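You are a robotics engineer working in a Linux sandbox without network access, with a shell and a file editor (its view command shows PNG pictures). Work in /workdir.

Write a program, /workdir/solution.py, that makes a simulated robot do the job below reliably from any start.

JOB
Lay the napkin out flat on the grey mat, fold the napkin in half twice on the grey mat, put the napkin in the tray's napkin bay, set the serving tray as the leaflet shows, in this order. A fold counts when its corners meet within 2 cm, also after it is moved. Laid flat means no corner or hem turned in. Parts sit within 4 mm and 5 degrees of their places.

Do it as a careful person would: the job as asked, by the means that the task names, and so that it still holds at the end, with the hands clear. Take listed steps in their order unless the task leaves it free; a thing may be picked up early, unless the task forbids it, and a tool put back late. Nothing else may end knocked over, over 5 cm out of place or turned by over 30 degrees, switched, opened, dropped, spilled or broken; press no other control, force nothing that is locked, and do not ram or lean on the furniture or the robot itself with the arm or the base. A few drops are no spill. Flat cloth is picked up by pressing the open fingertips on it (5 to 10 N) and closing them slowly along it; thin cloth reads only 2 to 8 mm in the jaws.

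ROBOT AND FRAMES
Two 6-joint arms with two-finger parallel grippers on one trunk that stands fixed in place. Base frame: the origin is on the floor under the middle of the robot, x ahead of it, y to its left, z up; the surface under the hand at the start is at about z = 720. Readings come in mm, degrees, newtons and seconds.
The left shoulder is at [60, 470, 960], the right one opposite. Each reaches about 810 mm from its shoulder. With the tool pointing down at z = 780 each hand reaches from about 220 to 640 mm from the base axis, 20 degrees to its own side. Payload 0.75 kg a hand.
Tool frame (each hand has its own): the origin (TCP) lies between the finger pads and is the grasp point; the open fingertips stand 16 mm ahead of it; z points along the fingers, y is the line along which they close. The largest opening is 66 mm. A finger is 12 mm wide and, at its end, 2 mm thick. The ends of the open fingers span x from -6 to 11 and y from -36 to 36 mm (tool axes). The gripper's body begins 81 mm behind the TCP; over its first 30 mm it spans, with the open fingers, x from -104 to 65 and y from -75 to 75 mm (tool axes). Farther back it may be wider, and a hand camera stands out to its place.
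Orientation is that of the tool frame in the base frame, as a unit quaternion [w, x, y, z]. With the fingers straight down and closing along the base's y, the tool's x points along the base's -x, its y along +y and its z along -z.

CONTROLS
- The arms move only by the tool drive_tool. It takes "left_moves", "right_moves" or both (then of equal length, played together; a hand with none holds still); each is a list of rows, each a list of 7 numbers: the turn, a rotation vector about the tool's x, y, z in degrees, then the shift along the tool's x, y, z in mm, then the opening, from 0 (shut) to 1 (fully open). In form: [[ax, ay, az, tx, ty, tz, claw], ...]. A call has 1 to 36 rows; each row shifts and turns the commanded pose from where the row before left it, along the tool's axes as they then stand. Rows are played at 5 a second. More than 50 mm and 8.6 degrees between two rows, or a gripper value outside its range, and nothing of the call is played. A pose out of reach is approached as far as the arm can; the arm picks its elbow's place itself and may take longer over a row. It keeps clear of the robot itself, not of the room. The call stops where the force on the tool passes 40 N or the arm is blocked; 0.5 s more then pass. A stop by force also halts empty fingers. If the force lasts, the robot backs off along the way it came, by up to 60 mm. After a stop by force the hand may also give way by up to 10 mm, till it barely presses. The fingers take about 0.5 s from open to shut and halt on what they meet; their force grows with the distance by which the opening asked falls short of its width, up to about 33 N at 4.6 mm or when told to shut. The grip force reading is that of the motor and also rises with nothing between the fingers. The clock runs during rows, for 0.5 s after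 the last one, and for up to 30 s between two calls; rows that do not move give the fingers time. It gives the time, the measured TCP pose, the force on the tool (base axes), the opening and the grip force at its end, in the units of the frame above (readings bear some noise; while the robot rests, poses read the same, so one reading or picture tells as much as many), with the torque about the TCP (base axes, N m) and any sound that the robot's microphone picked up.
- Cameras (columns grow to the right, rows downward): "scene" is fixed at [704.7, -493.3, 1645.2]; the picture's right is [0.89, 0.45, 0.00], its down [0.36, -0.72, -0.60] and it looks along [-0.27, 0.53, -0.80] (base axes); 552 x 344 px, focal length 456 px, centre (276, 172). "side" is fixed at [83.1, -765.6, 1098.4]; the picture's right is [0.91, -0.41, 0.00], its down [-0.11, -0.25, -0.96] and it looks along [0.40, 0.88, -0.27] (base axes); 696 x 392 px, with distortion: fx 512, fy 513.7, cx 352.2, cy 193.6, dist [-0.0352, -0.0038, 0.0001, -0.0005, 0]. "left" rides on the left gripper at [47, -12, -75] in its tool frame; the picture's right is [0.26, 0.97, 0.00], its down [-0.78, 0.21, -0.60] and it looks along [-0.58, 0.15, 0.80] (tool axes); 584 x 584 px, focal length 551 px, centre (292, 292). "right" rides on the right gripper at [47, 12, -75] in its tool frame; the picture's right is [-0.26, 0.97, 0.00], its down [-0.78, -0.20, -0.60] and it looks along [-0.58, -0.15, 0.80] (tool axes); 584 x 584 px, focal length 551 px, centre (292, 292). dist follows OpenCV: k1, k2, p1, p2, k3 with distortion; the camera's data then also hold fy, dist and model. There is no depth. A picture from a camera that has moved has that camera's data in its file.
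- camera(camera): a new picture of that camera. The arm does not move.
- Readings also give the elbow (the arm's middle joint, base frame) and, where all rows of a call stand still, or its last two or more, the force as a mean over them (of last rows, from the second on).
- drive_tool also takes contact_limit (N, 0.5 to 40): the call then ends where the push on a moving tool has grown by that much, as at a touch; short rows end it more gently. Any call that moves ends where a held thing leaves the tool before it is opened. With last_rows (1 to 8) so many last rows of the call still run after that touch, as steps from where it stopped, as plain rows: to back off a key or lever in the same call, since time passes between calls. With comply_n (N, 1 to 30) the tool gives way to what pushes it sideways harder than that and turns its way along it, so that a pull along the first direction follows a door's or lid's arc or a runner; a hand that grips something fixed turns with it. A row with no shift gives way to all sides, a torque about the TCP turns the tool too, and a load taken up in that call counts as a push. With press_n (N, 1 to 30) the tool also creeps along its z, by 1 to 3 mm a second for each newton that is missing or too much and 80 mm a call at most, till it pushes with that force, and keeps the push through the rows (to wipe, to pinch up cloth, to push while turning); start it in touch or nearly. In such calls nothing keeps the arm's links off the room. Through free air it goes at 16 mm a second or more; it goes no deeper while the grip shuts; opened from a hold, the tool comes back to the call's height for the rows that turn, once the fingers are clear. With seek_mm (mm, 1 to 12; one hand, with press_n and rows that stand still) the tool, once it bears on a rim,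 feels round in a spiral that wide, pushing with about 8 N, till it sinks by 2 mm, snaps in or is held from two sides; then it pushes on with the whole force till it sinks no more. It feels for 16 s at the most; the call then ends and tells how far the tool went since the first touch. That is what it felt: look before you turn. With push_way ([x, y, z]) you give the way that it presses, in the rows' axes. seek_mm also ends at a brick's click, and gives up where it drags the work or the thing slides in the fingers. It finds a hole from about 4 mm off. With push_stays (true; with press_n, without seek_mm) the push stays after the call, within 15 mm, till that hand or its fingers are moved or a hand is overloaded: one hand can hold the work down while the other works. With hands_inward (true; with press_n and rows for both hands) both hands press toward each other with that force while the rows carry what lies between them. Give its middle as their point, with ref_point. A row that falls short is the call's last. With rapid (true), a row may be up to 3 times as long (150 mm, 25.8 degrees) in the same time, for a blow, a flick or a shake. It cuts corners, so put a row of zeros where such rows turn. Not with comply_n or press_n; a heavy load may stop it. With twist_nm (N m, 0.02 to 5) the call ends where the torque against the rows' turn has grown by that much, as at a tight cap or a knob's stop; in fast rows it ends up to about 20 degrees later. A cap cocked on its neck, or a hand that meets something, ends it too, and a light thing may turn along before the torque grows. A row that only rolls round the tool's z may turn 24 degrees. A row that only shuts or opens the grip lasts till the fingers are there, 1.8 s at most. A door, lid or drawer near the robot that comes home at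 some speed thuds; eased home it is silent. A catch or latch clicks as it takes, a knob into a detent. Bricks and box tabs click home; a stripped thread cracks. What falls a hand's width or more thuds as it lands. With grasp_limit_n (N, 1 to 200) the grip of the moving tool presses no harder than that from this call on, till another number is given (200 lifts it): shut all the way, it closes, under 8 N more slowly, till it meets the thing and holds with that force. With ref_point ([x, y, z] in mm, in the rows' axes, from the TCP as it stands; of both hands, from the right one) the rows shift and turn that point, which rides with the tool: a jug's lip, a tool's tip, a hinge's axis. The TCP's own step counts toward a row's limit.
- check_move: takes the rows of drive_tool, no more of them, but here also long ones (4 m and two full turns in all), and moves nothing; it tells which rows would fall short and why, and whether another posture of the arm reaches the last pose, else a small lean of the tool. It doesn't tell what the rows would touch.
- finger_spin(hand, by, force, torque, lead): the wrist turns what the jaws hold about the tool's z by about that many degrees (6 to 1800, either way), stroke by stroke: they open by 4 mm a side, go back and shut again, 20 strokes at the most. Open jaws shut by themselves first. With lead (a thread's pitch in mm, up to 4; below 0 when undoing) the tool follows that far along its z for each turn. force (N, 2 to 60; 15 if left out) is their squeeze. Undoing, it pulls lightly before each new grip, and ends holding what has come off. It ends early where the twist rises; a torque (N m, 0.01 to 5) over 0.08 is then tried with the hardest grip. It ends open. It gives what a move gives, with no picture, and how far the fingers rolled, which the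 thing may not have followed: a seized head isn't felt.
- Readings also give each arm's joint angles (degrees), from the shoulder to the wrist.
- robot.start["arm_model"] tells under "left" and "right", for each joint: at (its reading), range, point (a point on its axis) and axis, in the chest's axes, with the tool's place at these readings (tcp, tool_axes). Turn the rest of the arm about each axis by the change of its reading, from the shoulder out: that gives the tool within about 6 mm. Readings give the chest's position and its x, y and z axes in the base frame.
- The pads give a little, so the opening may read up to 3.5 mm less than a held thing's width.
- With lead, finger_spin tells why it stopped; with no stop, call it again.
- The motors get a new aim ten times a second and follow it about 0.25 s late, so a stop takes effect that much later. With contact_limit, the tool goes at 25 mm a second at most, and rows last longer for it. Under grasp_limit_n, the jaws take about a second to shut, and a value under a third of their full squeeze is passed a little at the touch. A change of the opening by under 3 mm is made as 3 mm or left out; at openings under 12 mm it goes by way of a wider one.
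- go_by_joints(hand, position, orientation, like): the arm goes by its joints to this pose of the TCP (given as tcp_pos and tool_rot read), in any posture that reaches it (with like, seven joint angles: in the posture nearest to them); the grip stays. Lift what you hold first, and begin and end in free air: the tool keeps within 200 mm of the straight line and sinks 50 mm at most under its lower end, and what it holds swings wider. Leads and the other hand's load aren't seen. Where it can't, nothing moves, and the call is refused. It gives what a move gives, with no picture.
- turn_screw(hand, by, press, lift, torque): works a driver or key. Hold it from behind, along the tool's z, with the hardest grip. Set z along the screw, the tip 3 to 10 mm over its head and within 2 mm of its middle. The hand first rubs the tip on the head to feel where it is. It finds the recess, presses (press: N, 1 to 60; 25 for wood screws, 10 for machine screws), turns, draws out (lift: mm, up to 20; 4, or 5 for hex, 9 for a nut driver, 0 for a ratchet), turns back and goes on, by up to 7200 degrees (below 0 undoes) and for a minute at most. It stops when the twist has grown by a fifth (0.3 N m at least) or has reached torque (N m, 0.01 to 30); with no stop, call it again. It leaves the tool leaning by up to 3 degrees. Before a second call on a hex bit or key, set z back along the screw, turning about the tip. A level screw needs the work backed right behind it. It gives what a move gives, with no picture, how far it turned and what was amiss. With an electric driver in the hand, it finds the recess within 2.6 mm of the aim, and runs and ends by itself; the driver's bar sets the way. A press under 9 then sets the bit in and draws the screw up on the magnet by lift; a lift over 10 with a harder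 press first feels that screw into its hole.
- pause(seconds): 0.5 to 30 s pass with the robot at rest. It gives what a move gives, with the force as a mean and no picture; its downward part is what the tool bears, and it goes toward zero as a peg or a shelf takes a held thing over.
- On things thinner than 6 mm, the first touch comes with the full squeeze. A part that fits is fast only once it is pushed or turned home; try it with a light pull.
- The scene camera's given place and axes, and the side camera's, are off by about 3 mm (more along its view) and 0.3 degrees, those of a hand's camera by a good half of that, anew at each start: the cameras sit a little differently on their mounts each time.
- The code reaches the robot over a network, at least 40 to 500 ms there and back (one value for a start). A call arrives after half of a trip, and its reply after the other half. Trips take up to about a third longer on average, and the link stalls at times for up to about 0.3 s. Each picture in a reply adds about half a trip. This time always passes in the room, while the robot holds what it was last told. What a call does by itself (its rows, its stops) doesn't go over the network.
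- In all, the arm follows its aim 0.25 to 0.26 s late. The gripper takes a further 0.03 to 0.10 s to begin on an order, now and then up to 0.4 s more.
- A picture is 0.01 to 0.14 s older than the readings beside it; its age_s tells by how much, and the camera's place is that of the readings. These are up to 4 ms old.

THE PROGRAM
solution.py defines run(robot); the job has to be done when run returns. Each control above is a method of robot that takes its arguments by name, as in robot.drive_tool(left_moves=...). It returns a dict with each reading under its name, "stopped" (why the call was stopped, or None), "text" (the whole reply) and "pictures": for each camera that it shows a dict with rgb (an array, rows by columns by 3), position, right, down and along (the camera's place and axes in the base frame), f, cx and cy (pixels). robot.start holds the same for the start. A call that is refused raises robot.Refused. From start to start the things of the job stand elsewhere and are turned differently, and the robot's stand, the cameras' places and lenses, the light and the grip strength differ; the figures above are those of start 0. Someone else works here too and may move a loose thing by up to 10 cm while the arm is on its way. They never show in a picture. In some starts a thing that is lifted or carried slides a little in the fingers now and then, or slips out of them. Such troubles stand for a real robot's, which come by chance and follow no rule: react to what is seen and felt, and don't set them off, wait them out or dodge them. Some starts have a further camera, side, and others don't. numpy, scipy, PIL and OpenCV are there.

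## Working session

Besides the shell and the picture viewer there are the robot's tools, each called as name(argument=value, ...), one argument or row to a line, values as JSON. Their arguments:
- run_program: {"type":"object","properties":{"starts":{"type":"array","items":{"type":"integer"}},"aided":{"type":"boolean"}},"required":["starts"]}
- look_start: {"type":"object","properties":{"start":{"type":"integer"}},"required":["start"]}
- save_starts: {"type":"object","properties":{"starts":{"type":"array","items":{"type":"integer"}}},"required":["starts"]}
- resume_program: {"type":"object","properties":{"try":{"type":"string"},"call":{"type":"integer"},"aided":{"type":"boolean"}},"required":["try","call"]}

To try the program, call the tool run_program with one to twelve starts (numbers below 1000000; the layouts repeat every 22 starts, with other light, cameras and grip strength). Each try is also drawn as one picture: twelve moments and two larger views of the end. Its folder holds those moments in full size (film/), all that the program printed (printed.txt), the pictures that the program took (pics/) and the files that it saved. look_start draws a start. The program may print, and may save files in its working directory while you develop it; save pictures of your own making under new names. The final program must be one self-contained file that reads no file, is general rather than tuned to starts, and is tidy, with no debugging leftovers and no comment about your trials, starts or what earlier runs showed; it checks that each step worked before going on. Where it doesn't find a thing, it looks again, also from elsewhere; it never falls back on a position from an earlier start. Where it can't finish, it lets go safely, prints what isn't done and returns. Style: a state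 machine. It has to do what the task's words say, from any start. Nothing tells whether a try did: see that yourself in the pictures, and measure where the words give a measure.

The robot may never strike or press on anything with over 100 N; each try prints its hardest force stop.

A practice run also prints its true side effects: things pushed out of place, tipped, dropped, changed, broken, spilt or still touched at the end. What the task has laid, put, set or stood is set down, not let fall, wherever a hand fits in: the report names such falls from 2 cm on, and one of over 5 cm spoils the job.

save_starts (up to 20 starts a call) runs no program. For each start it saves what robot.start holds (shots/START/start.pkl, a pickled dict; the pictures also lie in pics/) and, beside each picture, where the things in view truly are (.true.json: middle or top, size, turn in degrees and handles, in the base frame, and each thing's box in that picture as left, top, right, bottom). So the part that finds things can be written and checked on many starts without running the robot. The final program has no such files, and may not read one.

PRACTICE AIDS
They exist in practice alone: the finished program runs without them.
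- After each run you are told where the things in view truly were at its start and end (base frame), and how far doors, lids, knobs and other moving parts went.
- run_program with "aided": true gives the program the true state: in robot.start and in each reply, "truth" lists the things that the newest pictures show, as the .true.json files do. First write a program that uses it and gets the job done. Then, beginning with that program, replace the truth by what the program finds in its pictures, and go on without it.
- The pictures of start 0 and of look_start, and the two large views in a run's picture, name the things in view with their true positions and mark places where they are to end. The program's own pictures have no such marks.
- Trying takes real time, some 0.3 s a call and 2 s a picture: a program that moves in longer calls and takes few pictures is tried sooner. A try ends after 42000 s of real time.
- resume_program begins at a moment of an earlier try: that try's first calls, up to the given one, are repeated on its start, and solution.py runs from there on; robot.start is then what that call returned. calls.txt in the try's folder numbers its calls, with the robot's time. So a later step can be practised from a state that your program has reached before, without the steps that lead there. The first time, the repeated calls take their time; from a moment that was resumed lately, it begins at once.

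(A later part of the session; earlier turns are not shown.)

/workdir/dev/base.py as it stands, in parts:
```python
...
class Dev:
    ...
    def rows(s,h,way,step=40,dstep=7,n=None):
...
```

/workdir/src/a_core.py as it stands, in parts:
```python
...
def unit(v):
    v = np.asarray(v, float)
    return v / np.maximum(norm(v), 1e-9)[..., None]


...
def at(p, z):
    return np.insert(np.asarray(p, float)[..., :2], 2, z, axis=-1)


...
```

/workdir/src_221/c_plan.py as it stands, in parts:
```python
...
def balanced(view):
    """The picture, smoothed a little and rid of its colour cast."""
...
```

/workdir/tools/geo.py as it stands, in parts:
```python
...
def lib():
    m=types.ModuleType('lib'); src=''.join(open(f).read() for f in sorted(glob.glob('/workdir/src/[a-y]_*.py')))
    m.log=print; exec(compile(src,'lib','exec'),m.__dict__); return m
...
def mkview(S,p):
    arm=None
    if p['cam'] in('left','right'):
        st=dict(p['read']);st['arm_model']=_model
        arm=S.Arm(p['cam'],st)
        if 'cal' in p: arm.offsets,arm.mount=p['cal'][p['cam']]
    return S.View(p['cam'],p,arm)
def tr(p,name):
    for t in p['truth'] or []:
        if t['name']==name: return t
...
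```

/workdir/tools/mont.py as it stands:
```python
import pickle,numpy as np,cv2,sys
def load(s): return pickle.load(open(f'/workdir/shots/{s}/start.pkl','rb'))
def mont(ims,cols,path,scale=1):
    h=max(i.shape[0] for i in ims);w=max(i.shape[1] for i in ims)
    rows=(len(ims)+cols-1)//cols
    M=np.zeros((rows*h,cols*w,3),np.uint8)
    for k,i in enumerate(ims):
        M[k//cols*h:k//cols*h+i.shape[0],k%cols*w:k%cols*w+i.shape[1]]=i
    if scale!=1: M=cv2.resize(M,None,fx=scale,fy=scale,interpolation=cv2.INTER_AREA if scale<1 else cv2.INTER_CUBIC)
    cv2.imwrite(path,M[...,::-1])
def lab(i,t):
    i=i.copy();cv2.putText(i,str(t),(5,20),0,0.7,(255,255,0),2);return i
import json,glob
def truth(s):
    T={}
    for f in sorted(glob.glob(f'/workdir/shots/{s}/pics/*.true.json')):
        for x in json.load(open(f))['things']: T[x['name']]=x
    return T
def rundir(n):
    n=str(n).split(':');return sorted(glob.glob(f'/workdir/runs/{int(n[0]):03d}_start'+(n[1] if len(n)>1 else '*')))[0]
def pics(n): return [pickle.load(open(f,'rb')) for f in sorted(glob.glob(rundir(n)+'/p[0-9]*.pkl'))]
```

```bash
cd /workdir; grep -h "   corners \[" runs/225_*/log.txt | awk '{print 372-$NF}' | tr '\n' ' '; cd tools; cat > low.py <<'E'
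from geo import *
S=lib();S.log=lambda *a:None;rows=[]
for r in sys.argv[1].split():
  for d in sorted(glob.glob(f'/workdir/runs/{r}_start*')):
    no=int(d.split('start')[1]);fresh=False
    for p in pics(f'{r}:{no}'):
        if p['state']=='fold_first': fresh=True
        if p['tag']=='low!' and fresh:
            fresh=False;c=np.array(tr(p,'napkin')['own_corners'],float);k=np.argsort(c[:,1]);L=c[k[2:]];u=S.unit(S.at(L.mean(0)-c[k[:2]].mean(0),0));v=np.cross(u,S.UP)
            i=sorted(k[2:]);top,bot=(0,1) if i==[0,1] else (2,3) if i==[2,3] else (i[0],i[1])
            dd=c[top]-c[bot];V=mkview(S,p);im=np.clip(S.balanced(V)*1.0,0,255).astype(np.uint8) if 0 else p['rgb']
            rows.append((dd@v,lab(cv2.resize(im[::-1,::-1][120:440,100:500],None,fx=0.8,fy=0.8),f'{no} v{dd@v:.0f} u{dd@u:.0f}')))
mont([r[1] for r in sorted(rows,key=lambda r:abs(r[0]))],6,'/workdir/view/m.png')
E
python3 low.py "221 225"
```

```text
10 -1 24 11 -5 28 38 -7 28 26 38 -6 11 0 0 
```

View /workdir/view/m.png

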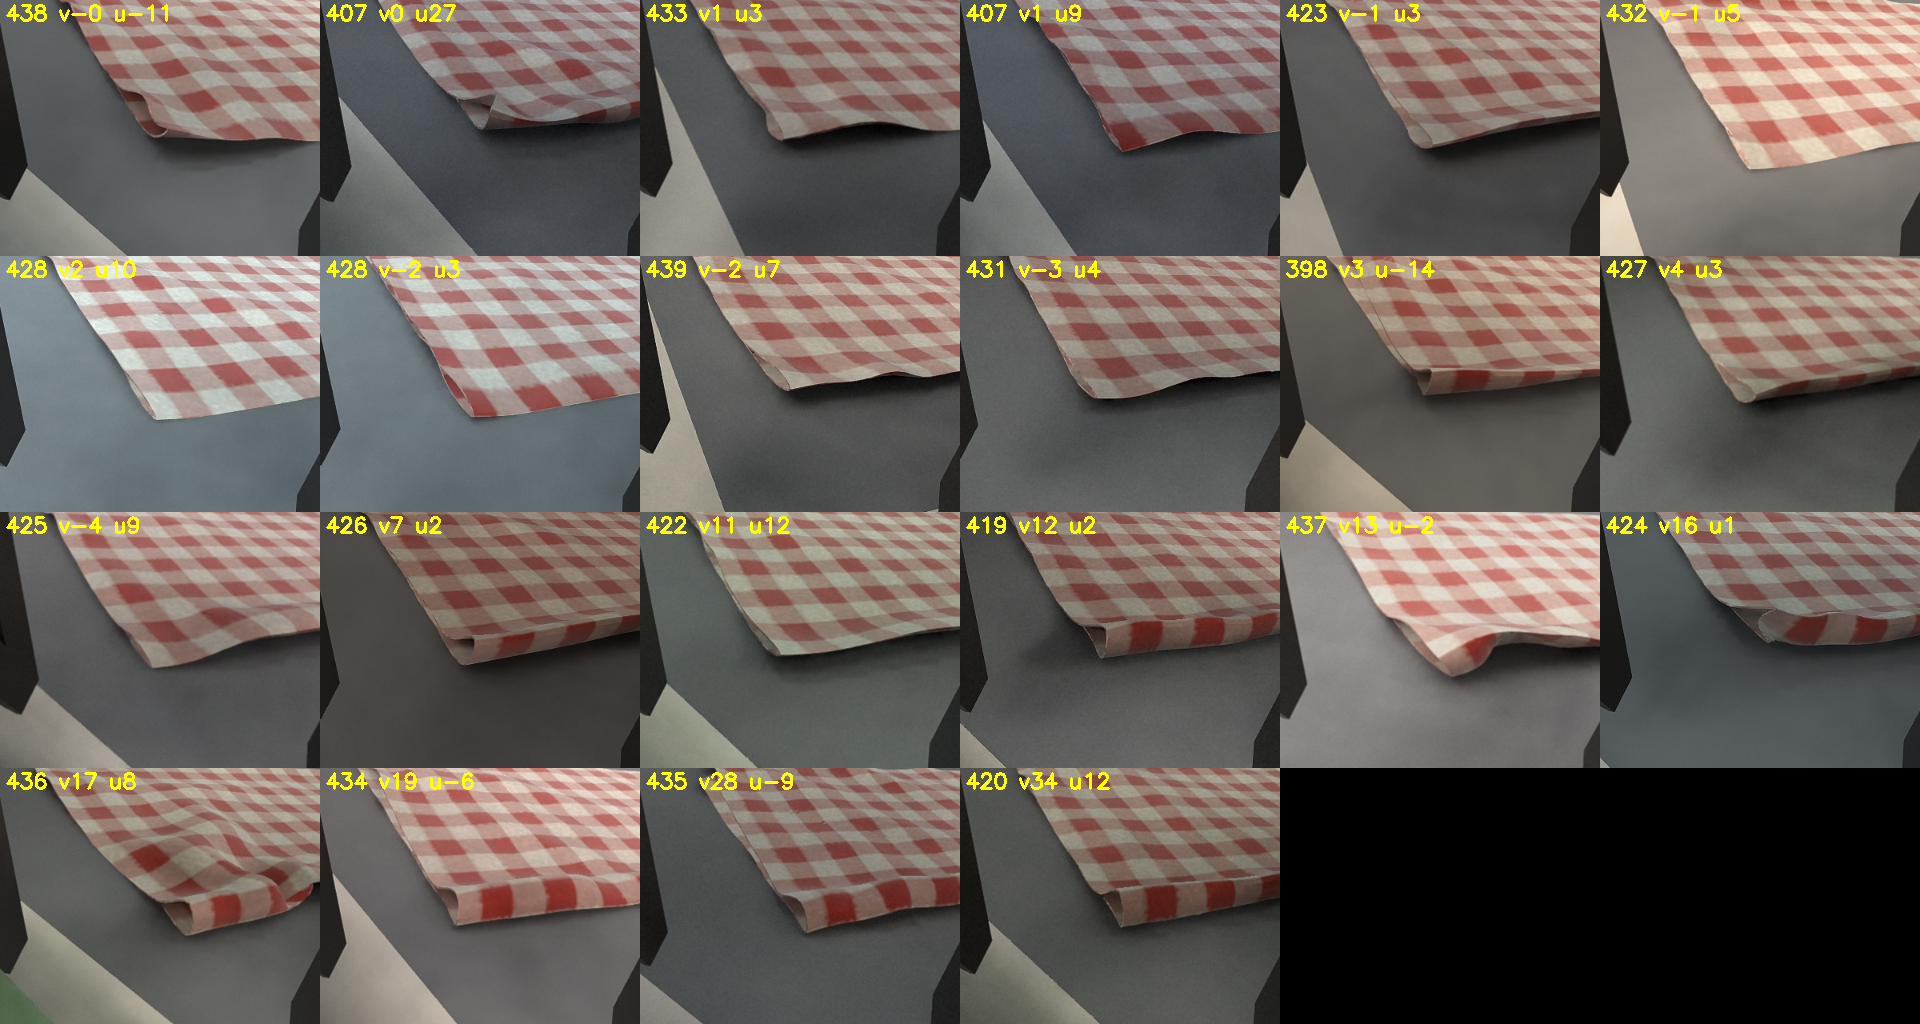

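```bash
cd /workdir/tools; cat > stp.py <<'E'
from geo import *
ims=[]
for a in sys.argv[1].split():
    P=[p for p in pics(a) if p['state']=='stow' and p['cam']=='left' and p['tag'] in('arch!','scoop','gripped')]
    last=[i for i,p in enumerate(P) if p['tag']=='gripped'][0]
    Q=P[max(0,last-2):last+1]
    if Q[0]['tag']!='arch!': Q=Q[-2:]
    ims+=[lab(cv2.resize(p['rgb'][::-1,::-1][90:450,110:470],None,fx=0.75,fy=0.75,interpolation=cv2.INTER_AREA),a.split(':')[1]+' '+p['tag']) for p in Q]
mont(ims,6,'/workdir/view/m.png')
E
python3 stp.py "224:432 225:433 225:437 225:438 225:439 225:422 225:423 225:426 225:436"; cd ..; grep -A30 "== stow" runs/225_start{433,438,422}/log.txt | grep -E "mouth|toe|stalled" | cut -c10-100;  grep -hE "mouth|toe" runs/224*/log.txt; grep -hE "oregano|left -?[0-9]|above|seat " runs/225_start439/log.txt | cut -c1-170 | head -24;  grep -h -A60 "move yellow" runs/225_start436/log.txt | grep -vE "hover|push|found (s|o|p|b|g)" | cut -c1-170 | head -50
```

```text
start433/log.txt-[372]    mouth [-12.2   6.6   0. ] 0.51
start433/log.txt-[379]    toe [-0.7 14.  -0.1]
start438/log.txt-[425]    mouth [-15.8   9.2   0. ] 0.58
start438/log.txt-[432]    toe [ 6.7 12.8  0.7]
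start422/log.txt-[412]    toe [ 5.  12.9  1.3]
[369]    mouth [-14.   1.   0.] 0.3
[376]    toe [ 0.4 12.3  0.8]
[243]    strip left 186 [0. 0.] 0.96
[280]    strip left 186 [0. 0.] 0.96
[428]    found oregano pot ['0.95/0.83', '0.58/0.30'] [3.5 4.  0. ]
[447] == aim_at_seat t=744.7 real=1782
[450]    seat left [-0.5  1.2 -1.2] 1.0
[466]       above 1.3
[468]       left 1.2
[472]    move oregano pot right lean 15 rolls (0, 0) cost 0 rise 36 to [ 394. -103.  720.] strength 32
[492] == aim_at_seat t=813.3 real=1864
[495]    seat left [-2.5  3.1 -1.1] 1.0
[495]    move oregano pot left lean 20 rolls (0, 0) cost 7 rise 46 to [566.5  66.4 726. ] strength 32
[511]       above 1.7
[513]       left 1.8
[517]    verify oregano pot [-2.   3.8  0.8] proud 1.9 0.92 ('TRUE', array([  1.5,   0.6, -14. ]), 'tilt', 0, [437.0, 91.0])
[517] == aim_at_seat t=852.5 real=1913
[519]    seat left [-1.4  3.  -1.7] 1.0
[535]       above 14.3
[542]       above 2.9
[544]       left 2.7
[568] == aim_at_seat t=928.4 real=2018
[571]    seat left [-1.9  1.7 -1.2] 1.0
[587]       above 1.7
[589]       left 1.3
[613] == aim_at_seat t=998.2 real=2094
[658]    move yellow stopper right lean 25 rolls (0, 80) cost 16 rise 36 to [250. -47. 720.] strength 32
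[661]    part [-1.2 -1.3  2.4] 1.0 [6.8 6.1 2.4]
[666]    grasp w 0.0 in hand [ 9.5 -1.7 30.7] want [ 9.4 -0.1 30.4]
[669] !! take_part the fingers did not get the yellow stopper
[669] == recover t=1080.1 real=2129
[669] == find_parts t=1080.1 real=2129
[679]    tray [-2.  0.  0.] 0.0
[689]    found yellow stopper ['0.81/0.67'] [2.5 0.9 2. ]
[689] == choose_way t=1105.6 real=2152
[689] == aim_at_seat t=1105.6 real=2152
[692]    seat left [ 2.9 -0.3  1.2] 1.0
[692] == take_part t=1111.9 real=2157
[692]    move yellow stopper left lean 35 rolls (20, 0) cost 36 rise 112 to [489.9 295.9 809.5] strength 32
[694]    part [ 7.1 -0.2 -5.9] 0.71 [ 9.6  0.7 -3.9]
[699]    grasp w 23.6 in hand [13.5  0.1 27.2] want [13.   0.  28.4]
[700] == carry_part t=1121.9 real=2167
[702]    carried fit [ 8.1  4.3 -7.1] 0.6 true [ 2.6  6.8 -3.9] 94 w 23.6
[702] == seat_part t=1126.7 real=2173
[705]       over [ 0.3 -0.2  0.5]
[706]       down [-0.7  0.7 -0.9] [ 1.7 -0.5  3.6]
[708]       above 3.3
[713]       left 3.2
[715] == check_part t=1142.6 real=2195
[717]    verify yellow stopper [-5.1  4.9  9.9] proud 8.7 0.76 ('TRUE', array([-9. ,  8. , -1.5]), 'tilt', 93, [381.0, 176.0])
[717] !! check_part the yellow stopper does not sit in its place
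[717] == recover t=1144.7 real=2197
[717] == find_parts t=1144.7 real=2197
[726]    tray [0. 0. 0.] 0.0
[729]    verify yellow stopper [-4.7  4.7  9.1] proud 7.9 0.73 ('TRUE', array([-9. ,  8. , -1.5]), 'tilt', 93, [381.0, 176.0])
[740] == choose_way t=1176.3 real=2225
[740] == press_cap t=1176.3 real=2225
[747]       over [ 0.4 -0.6 -0.2]
[748]       down [0.5 0.7 2.6] [1.4 0.8 9.8]
[754] == check_part t=1195.0 real=2247
[756]    verify yellow stopper [ 3.6  2.6 -3.7] proud -4.9 0.78 ('TRUE', array([-4. ,  4. , -1.5]), 'tilt', 115, [381.0, 176.0])
[756] == choose_way t=1196.1 real=2249
[756] == check_tray t=1196.1 real=2249
[758]    verify blue lid [ 3.9 -1.1  4.6] proud 1.9 1.0 ('TRUE', array([ 1. ,  0. , -7.5]), 'tilt', 0, [381.0, 176.0])
[760]    verify green lid [-0.2  1.5  4. ] proud 1.2 0.98 ('TRUE', array([-1. ,  0. , -7.5]), 'tilt', 0, [381.0, 176.0])
[762]    verify black lid [2.1 1.2 2.8] proud 0.8 0.96 ('TRUE', array([ 0. ,  0. , -7.5]), 'tilt', 0, [381.0, 176.0])
[764]    verify yellow stopper [ 4.   2.7 -2.6] proud -3.8 0.77 ('TRUE', array([-4. ,  4. , -1.5]), 'tilt', 115, [381.0, 176.0])
[765] == end t=1207.4 real=2259
```

View /workdir/view/m.png

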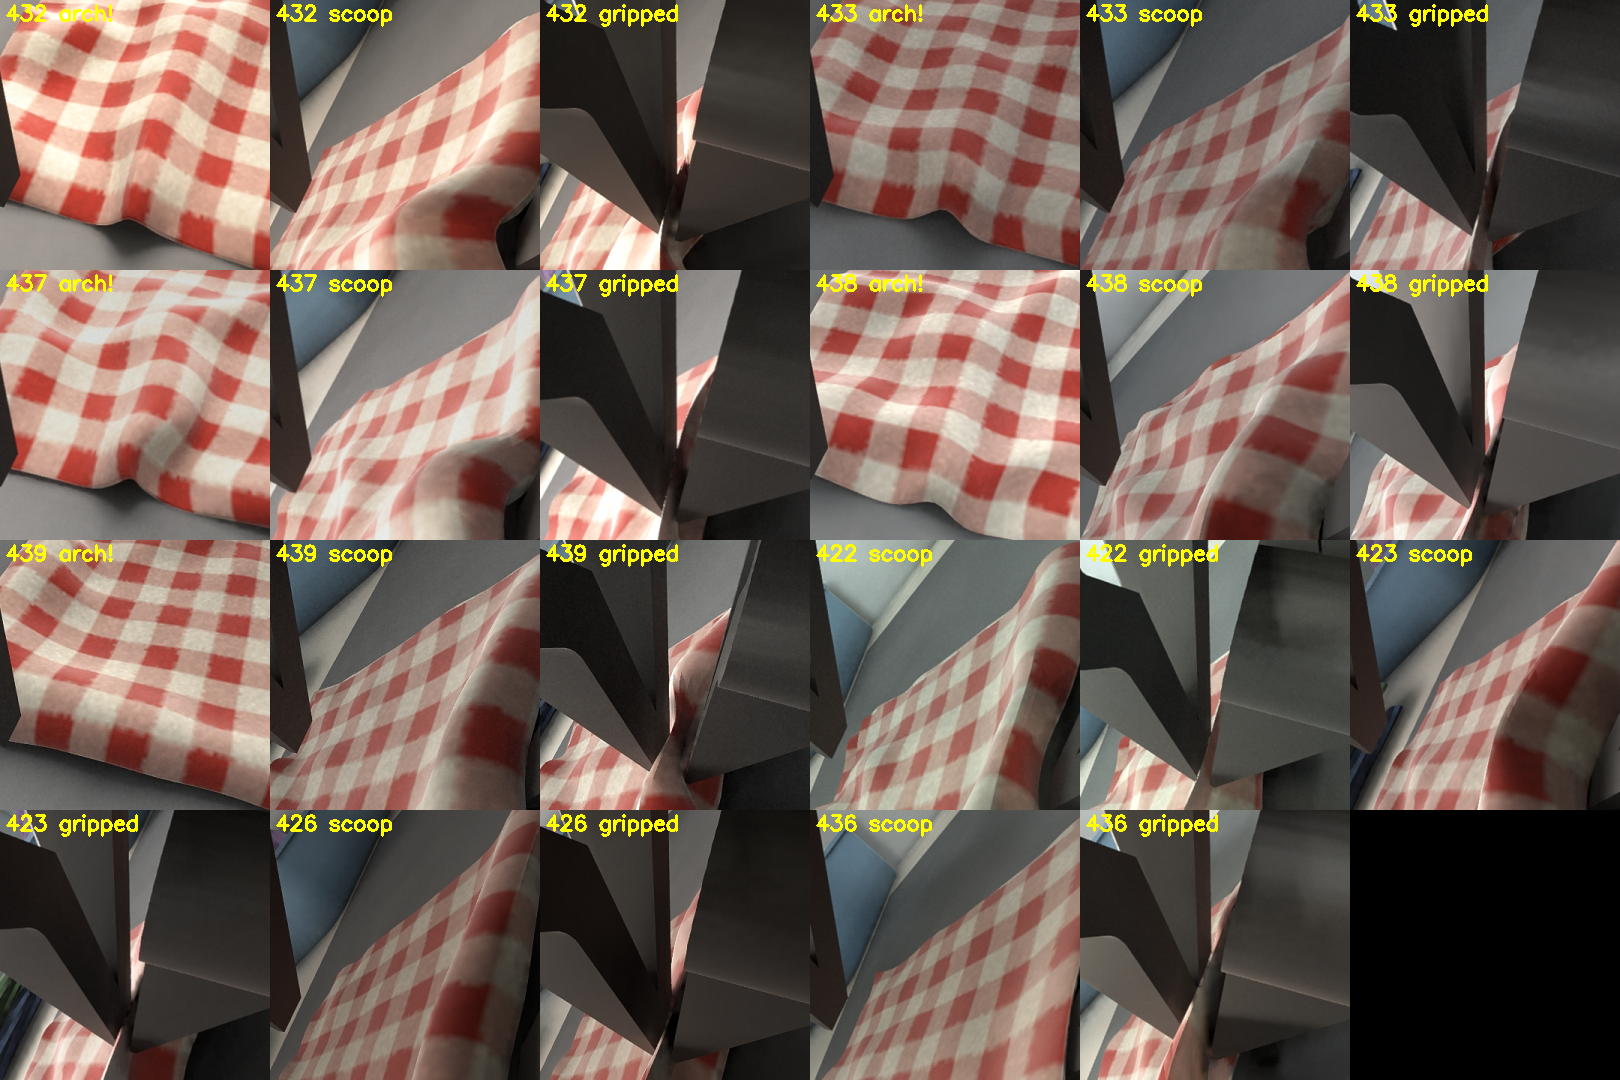

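```bash
cd /workdir/tools; python3 - <<'E'
from geo import *
ims=[]
for a,name,lo,hi in (('225:436','yellow stopper',640,700),('225:439','oregano pot',515,640)):
    last=None
    for p in pics(a):
        t=tr(p,name)
        if t and lo<=p['calls']<=hi:
            s=(t['centre'],t['tilt'])
            if s!=last: print(a,p['calls'],p['state'],p['tag'],p['cam'],s)
            if (s!=last or p['tag'] in('part!','held!') and a[-1]=='6' or p['calls'] in(527,528,529,530,548,616,615)) : ims.append(lab(cv2.resize(p['rgb'][::-1,::-1],None,fx=0.6,fy=0.6,interpolation=cv2.INTER_AREA),f"{p['calls']} {p['tag']}"))
            last=s
mont(ims,5,'/workdir/view/m.png')
E
cd ..; awk -F'[][]' '$2>=519 && $2<=548' runs/225_start439/log.txt | cut -c1-150 | grep -v hover; grep -hE "seat (left|right)|verify oregano" runs/225_start439/log.txt | tail -4| cut -c1-150;  cat src/e_part_sight.py
```

```text
225:436 643 take_part held! left ([572.0, -83.0, 733.0], 0)
225:436 667 take_part held! right ([557.0, -7.0, 731.0], 93)
225:436 700 take_part held! left ([552.0, -6.0, 731.0], 93)
225:439 517 check_part inspect! left ([565.0, 66.0, 749.0], 0)
225:439 548 check_part inspect! left ([564.0, 68.0, 754.0], 18)
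225:439 593 check_part inspect! left ([565.0, 68.0, 754.0], 18)
[519]    seat left [-1.4  3.  -1.7] 1.0
[519] == take_part t=854.8 real=1915
[519]    move pepper pot left lean 35 rolls (-20, -20) cost 19 rise 46 to [569.9   2.1 726. ] strength 32
[521]    part [0.  0.3 0. ] 0.93 [2.  2.4 0. ]
[526]    grasp w 43.2 in hand [19.7 -0.9 35.6] want [19.  -0.1 37. ]
[527] == carry_part t=865.1 real=1925
[529]    carried fit [-0.7 -0.8  0.5] 0.79 true [-0.9  4.9  0.2] 1 w 43.2
[529] == seat_part t=869.4 real=1931
[532]       over [-2.1  1.7 -6.7]
[533]       down [ 4.1 -4.6 14.1] [-8.8  7.6 15. ]
[534]       push 4 [ 1.9 -1.7 -0.1] [-13.6  12.6   9.4]
[535]       above 14.3
[539]       over [-0.2 -0.4 -3.5]
[540]       down [0.5 0.4 2.5] [-11.    9.5   4.4]
[541]       push 4 [ 0.2 -0.4 -0.1] [-7.5  6.4  6.2]
[542]       above 2.9
[543]       push 8 [ 0.5 -0.3 -0.2] [-9.2  7.2 10.7]
[544]       left 2.7
[546] == check_part t=895.1 real=1982
[548]    verify pepper pot [-1.3  3.2  1.1] proud 2.8 0.9 ('TRUE', array([ -0.9,  -0.1, -14. ]), 'tilt', 0, [439.0, 90.0])
[548] == choose_way t=897.6 real=1985
[548] == take_part t=897.6 real=1985
[548]    move oil cruet right lean 20 rolls (0, 0) cost 2 rise 36 to [ 274. -118.  720.] strength 12
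[856]    verify oregano pot [ 4.   2.1 -4.9] proud -3.8 0.65 ('TRUE', array([-1.5,  3.6, -9. ]), 'tilt', 18, [440.0, 90.0])
[870]    seat left [-0.9 -0.1 -3.5] 0.66
[882]    verify oregano pot [ 4.6  2.1 -5.7] proud -4.6 0.65 ('TRUE', array([-1.5,  3.6, -9. ]), 'tilt', 18, [440.0, 90.0])
[896]    seat left [-1.5 -0.2 -4.3] 0.68


# ------------------------------------------------ seeing the parts and wells

class Shape:
    """An upright round thing of convex pieces, each a list of (radius, height).

    Rims are circles that show whole from above; bands show only at the front.
    """

    def __init__(self, *pieces, rims=(), bands=()):
        self.pieces, self.rims, self.bands = pieces, rims, bands
        self.profile = np.concatenate(pieces).astype(float)
        self.radius, self.height = self.profile.max(0)

    @staticmethod
    def circle(radius, height, first=0.0, last=360.0):
        return np.array([heading(angle) * radius + height * UP for angle in np.linspace(first, last, 40)])

    def edges(self, view, foot):
        """Points on the edges that a view shows of it, and the way across them in the picture."""
        curves, hulls, front = [], [], bearing(view.eye - foot)
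        for piece in self.pieces:
            rings = np.concatenate([self.circle(*point) for point in piece])
            hull = cv2.convexHull(view.project(foot + rings).astype(np.float32), returnPoints=False).ravel()
            hull = rings[[*hull, hull[0]]]
            run = np.concatenate([[0], np.cumsum(norm(np.diff(hull, axis=0)))])
            curves.append(np.column_stack([np.interp(np.linspace(0, run[-1], 90), run, column) for column in hull.T]))
            hulls.append(view.project(foot + hull).astype(np.float32))
        shown = [cv2.pointPolygonTest(hulls[k - 1], pixel, True) < 2 for k, curve in enumerate(curves) for pixel in view.project(foot + curve)]
        curves += [self.circle(*rim) for rim in self.rims if foot[2] + rim[1] < view.eye[2] - 15]
        curves += [self.circle(*band, front - 70, front + 70)[::2] for band in self.bands]
        along = np.concatenate([np.gradient(view.project(foot + curve), axis=0) for curve in curves])
        shown += [True] * (len(along) - len(shown))
        return np.concatenate(curves)[shown], unit(along[shown, ::-1] * [1, -1])

    def best(self, view, feet, step):
        """Of feet about a step apart, the one at which the view shows its edges best, and the share of them that shows."""
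        middle, free = feet.mean(0), view.free()
        blur = max(1.0, 0.55 * step * view.focal[0] / norm(middle + self.height * UP - view.eye))
        smooth = cv2.GaussianBlur(np.log(view.rgb.astype(np.float32) + 25), (0, 0), blur)
        slopes = np.stack(np.gradient(smooth, axis=(1, 0)), -1) * blur * free[..., None, None]
        points, across = self.edges(view, middle)
        pixels = view.project(feet[:, None] + points).astype(np.float32)
        slope = [cv2.remap(slopes[..., axis].copy(), pixels, None, cv2.INTER_LINEAR) * across[:, axis, None] for axis in (0, 1)]
        strength = norm(slope[0] + slope[1])
        best = np.argmax((strength / (strength + 0.12)).sum(1))
        seen = sample(free, pixels[best], 0) > 0
        return feet[best], np.sum(strength[best] > 0.03) / max(seen.sum(), 0.5 * len(seen))

    def fit(self, view, foot, span=12.0, level=False):
        """Where it stands, up to span from foot, and the share of its edges that the view shows there."""
        for step, count, depths in ((2.0, int(span / 2), 0), (0.9, 3, 3), (0.35, 3, 3), (0.35, 1, 2))[:2 if level else 4]:
            depths = 0 if level else depths
            shifts = np.mgrid[-count:count + 1, -count:count + 1, -depths:depths + 1].reshape(3, -1).T
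            ray = unit(foot + self.profile[:, 1].mean() * UP - view.eye)
            foot, share = self.best(view, foot + step * shifts @ np.array([[1, 0, 0], [0, 1, 0], 2.5 * ray]), step)
        return foot, share

    def agree(self, views, foot):
        """Where the nearest views that have all of it in sight put it on the table, and how much of it they show."""
        bounds = foot + np.concatenate([self.circle(radius + 4, height) for radius, height in self.profile])
        views = [view for view in views if sample(view.free(), view.project(bounds), 0).mean() > 0.9]
        fits = [self.fit(view, foot, 6 + 0.18 * self.height, level=True) for view in sorted(views, key=lambda view: norm(view.eye - foot))[:2]]
        feet, shares = zip(*fits or [(foot, 0)])
        return np.mean(feet, 0), np.mean(shares) - 0.03 * norm(feet[0] - feet[-1]) - 0.1 * (len(fits) < 2)


POT = Shape([(21, 0), (22, 2), (22, 46)], rims=[(22, 46), (17.8, 46)], bands=[(22, 37), (22, 17)])
CRUET = Shape([(21, 0), (22, 2), (22, 58), (12, 76)], [(12, 72), (12, 95)], rims=[(12, 95), (8, 95)], bands=[(22, 40), (22, 16)])
LID = Shape([(21.8, 7.2), (21.8, 9), (20.5, 10.3)])
STOPPER = Shape([(11.3, 11.7), (11.3, 22.5), (9, 25.5)])
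WELL = Shape([(23.6, 14)])
SECTIONS = {POT: (44, 15, 22), CRUET: (52, 0, 21), LID: (11, 0, 21), STOPPER: (20, 0, 11)}  # height and radii of solid colour


def likeness(view, colour):
    """How much each pixel looks that colour, from 0 to 1."""
    rgb = balanced(view)
    r, g, b = np.moveaxis(rgb / (rgb.sum(-1, keepdims=True) + 20), -1, 0)
    if colour == "black":
        light = rgb.mean(-1) / np.percentile(rgb.mean(-1), 80)
        return np.clip((0.62 - light) / 0.2, 0, 1) * np.clip((0.14 - np.ptp([r, g, b], axis=0)) / 0.06, 0, 1)
    tint = dict(yellow=(np.minimum(g, r) - b - 0.08) / 0.12, blue=(b - g - 0.04) / 0.09, green=(g - np.maximum(r, b) - 0.02) / 0.08)
    return np.clip(tint[colour], 0, 1)


def find_standing(views, colour, shape, level, allowed):
    """The best places, among the allowed ones, for a thing of that colour and shape to stand on that level."""
    height, inner, outer = SECTIONS[shape]
    points = plan(level + height)
    shown = np.array([view.shows(likeness(view, colour), points) for view in views])
    evidence = np.nansum(shown, 0) / (np.isfinite(shown).sum(0) + 0.3)
    radii = norm(np.moveaxis(np.mgrid[-18:19, -18:19], 0, -1)) * CELL
    inside, around = (radii >= inner) & (radii <= outer), (radii > outer + 3) & (radii < outer + 10)
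    scores = cv2.filter2D(evidence, -1, inside / inside.sum() - 1.3 * around / around.sum())
    scores[~allowed(points, level)] = -1
    found = []
    for _ in range(3):
        cell = np.unravel_index(scores.argmax(), scores.shape)
        found.append((scores[cell], at(points[cell], level)))
        scores[norm(points - points[cell]) < 40] = -1
    return found
```

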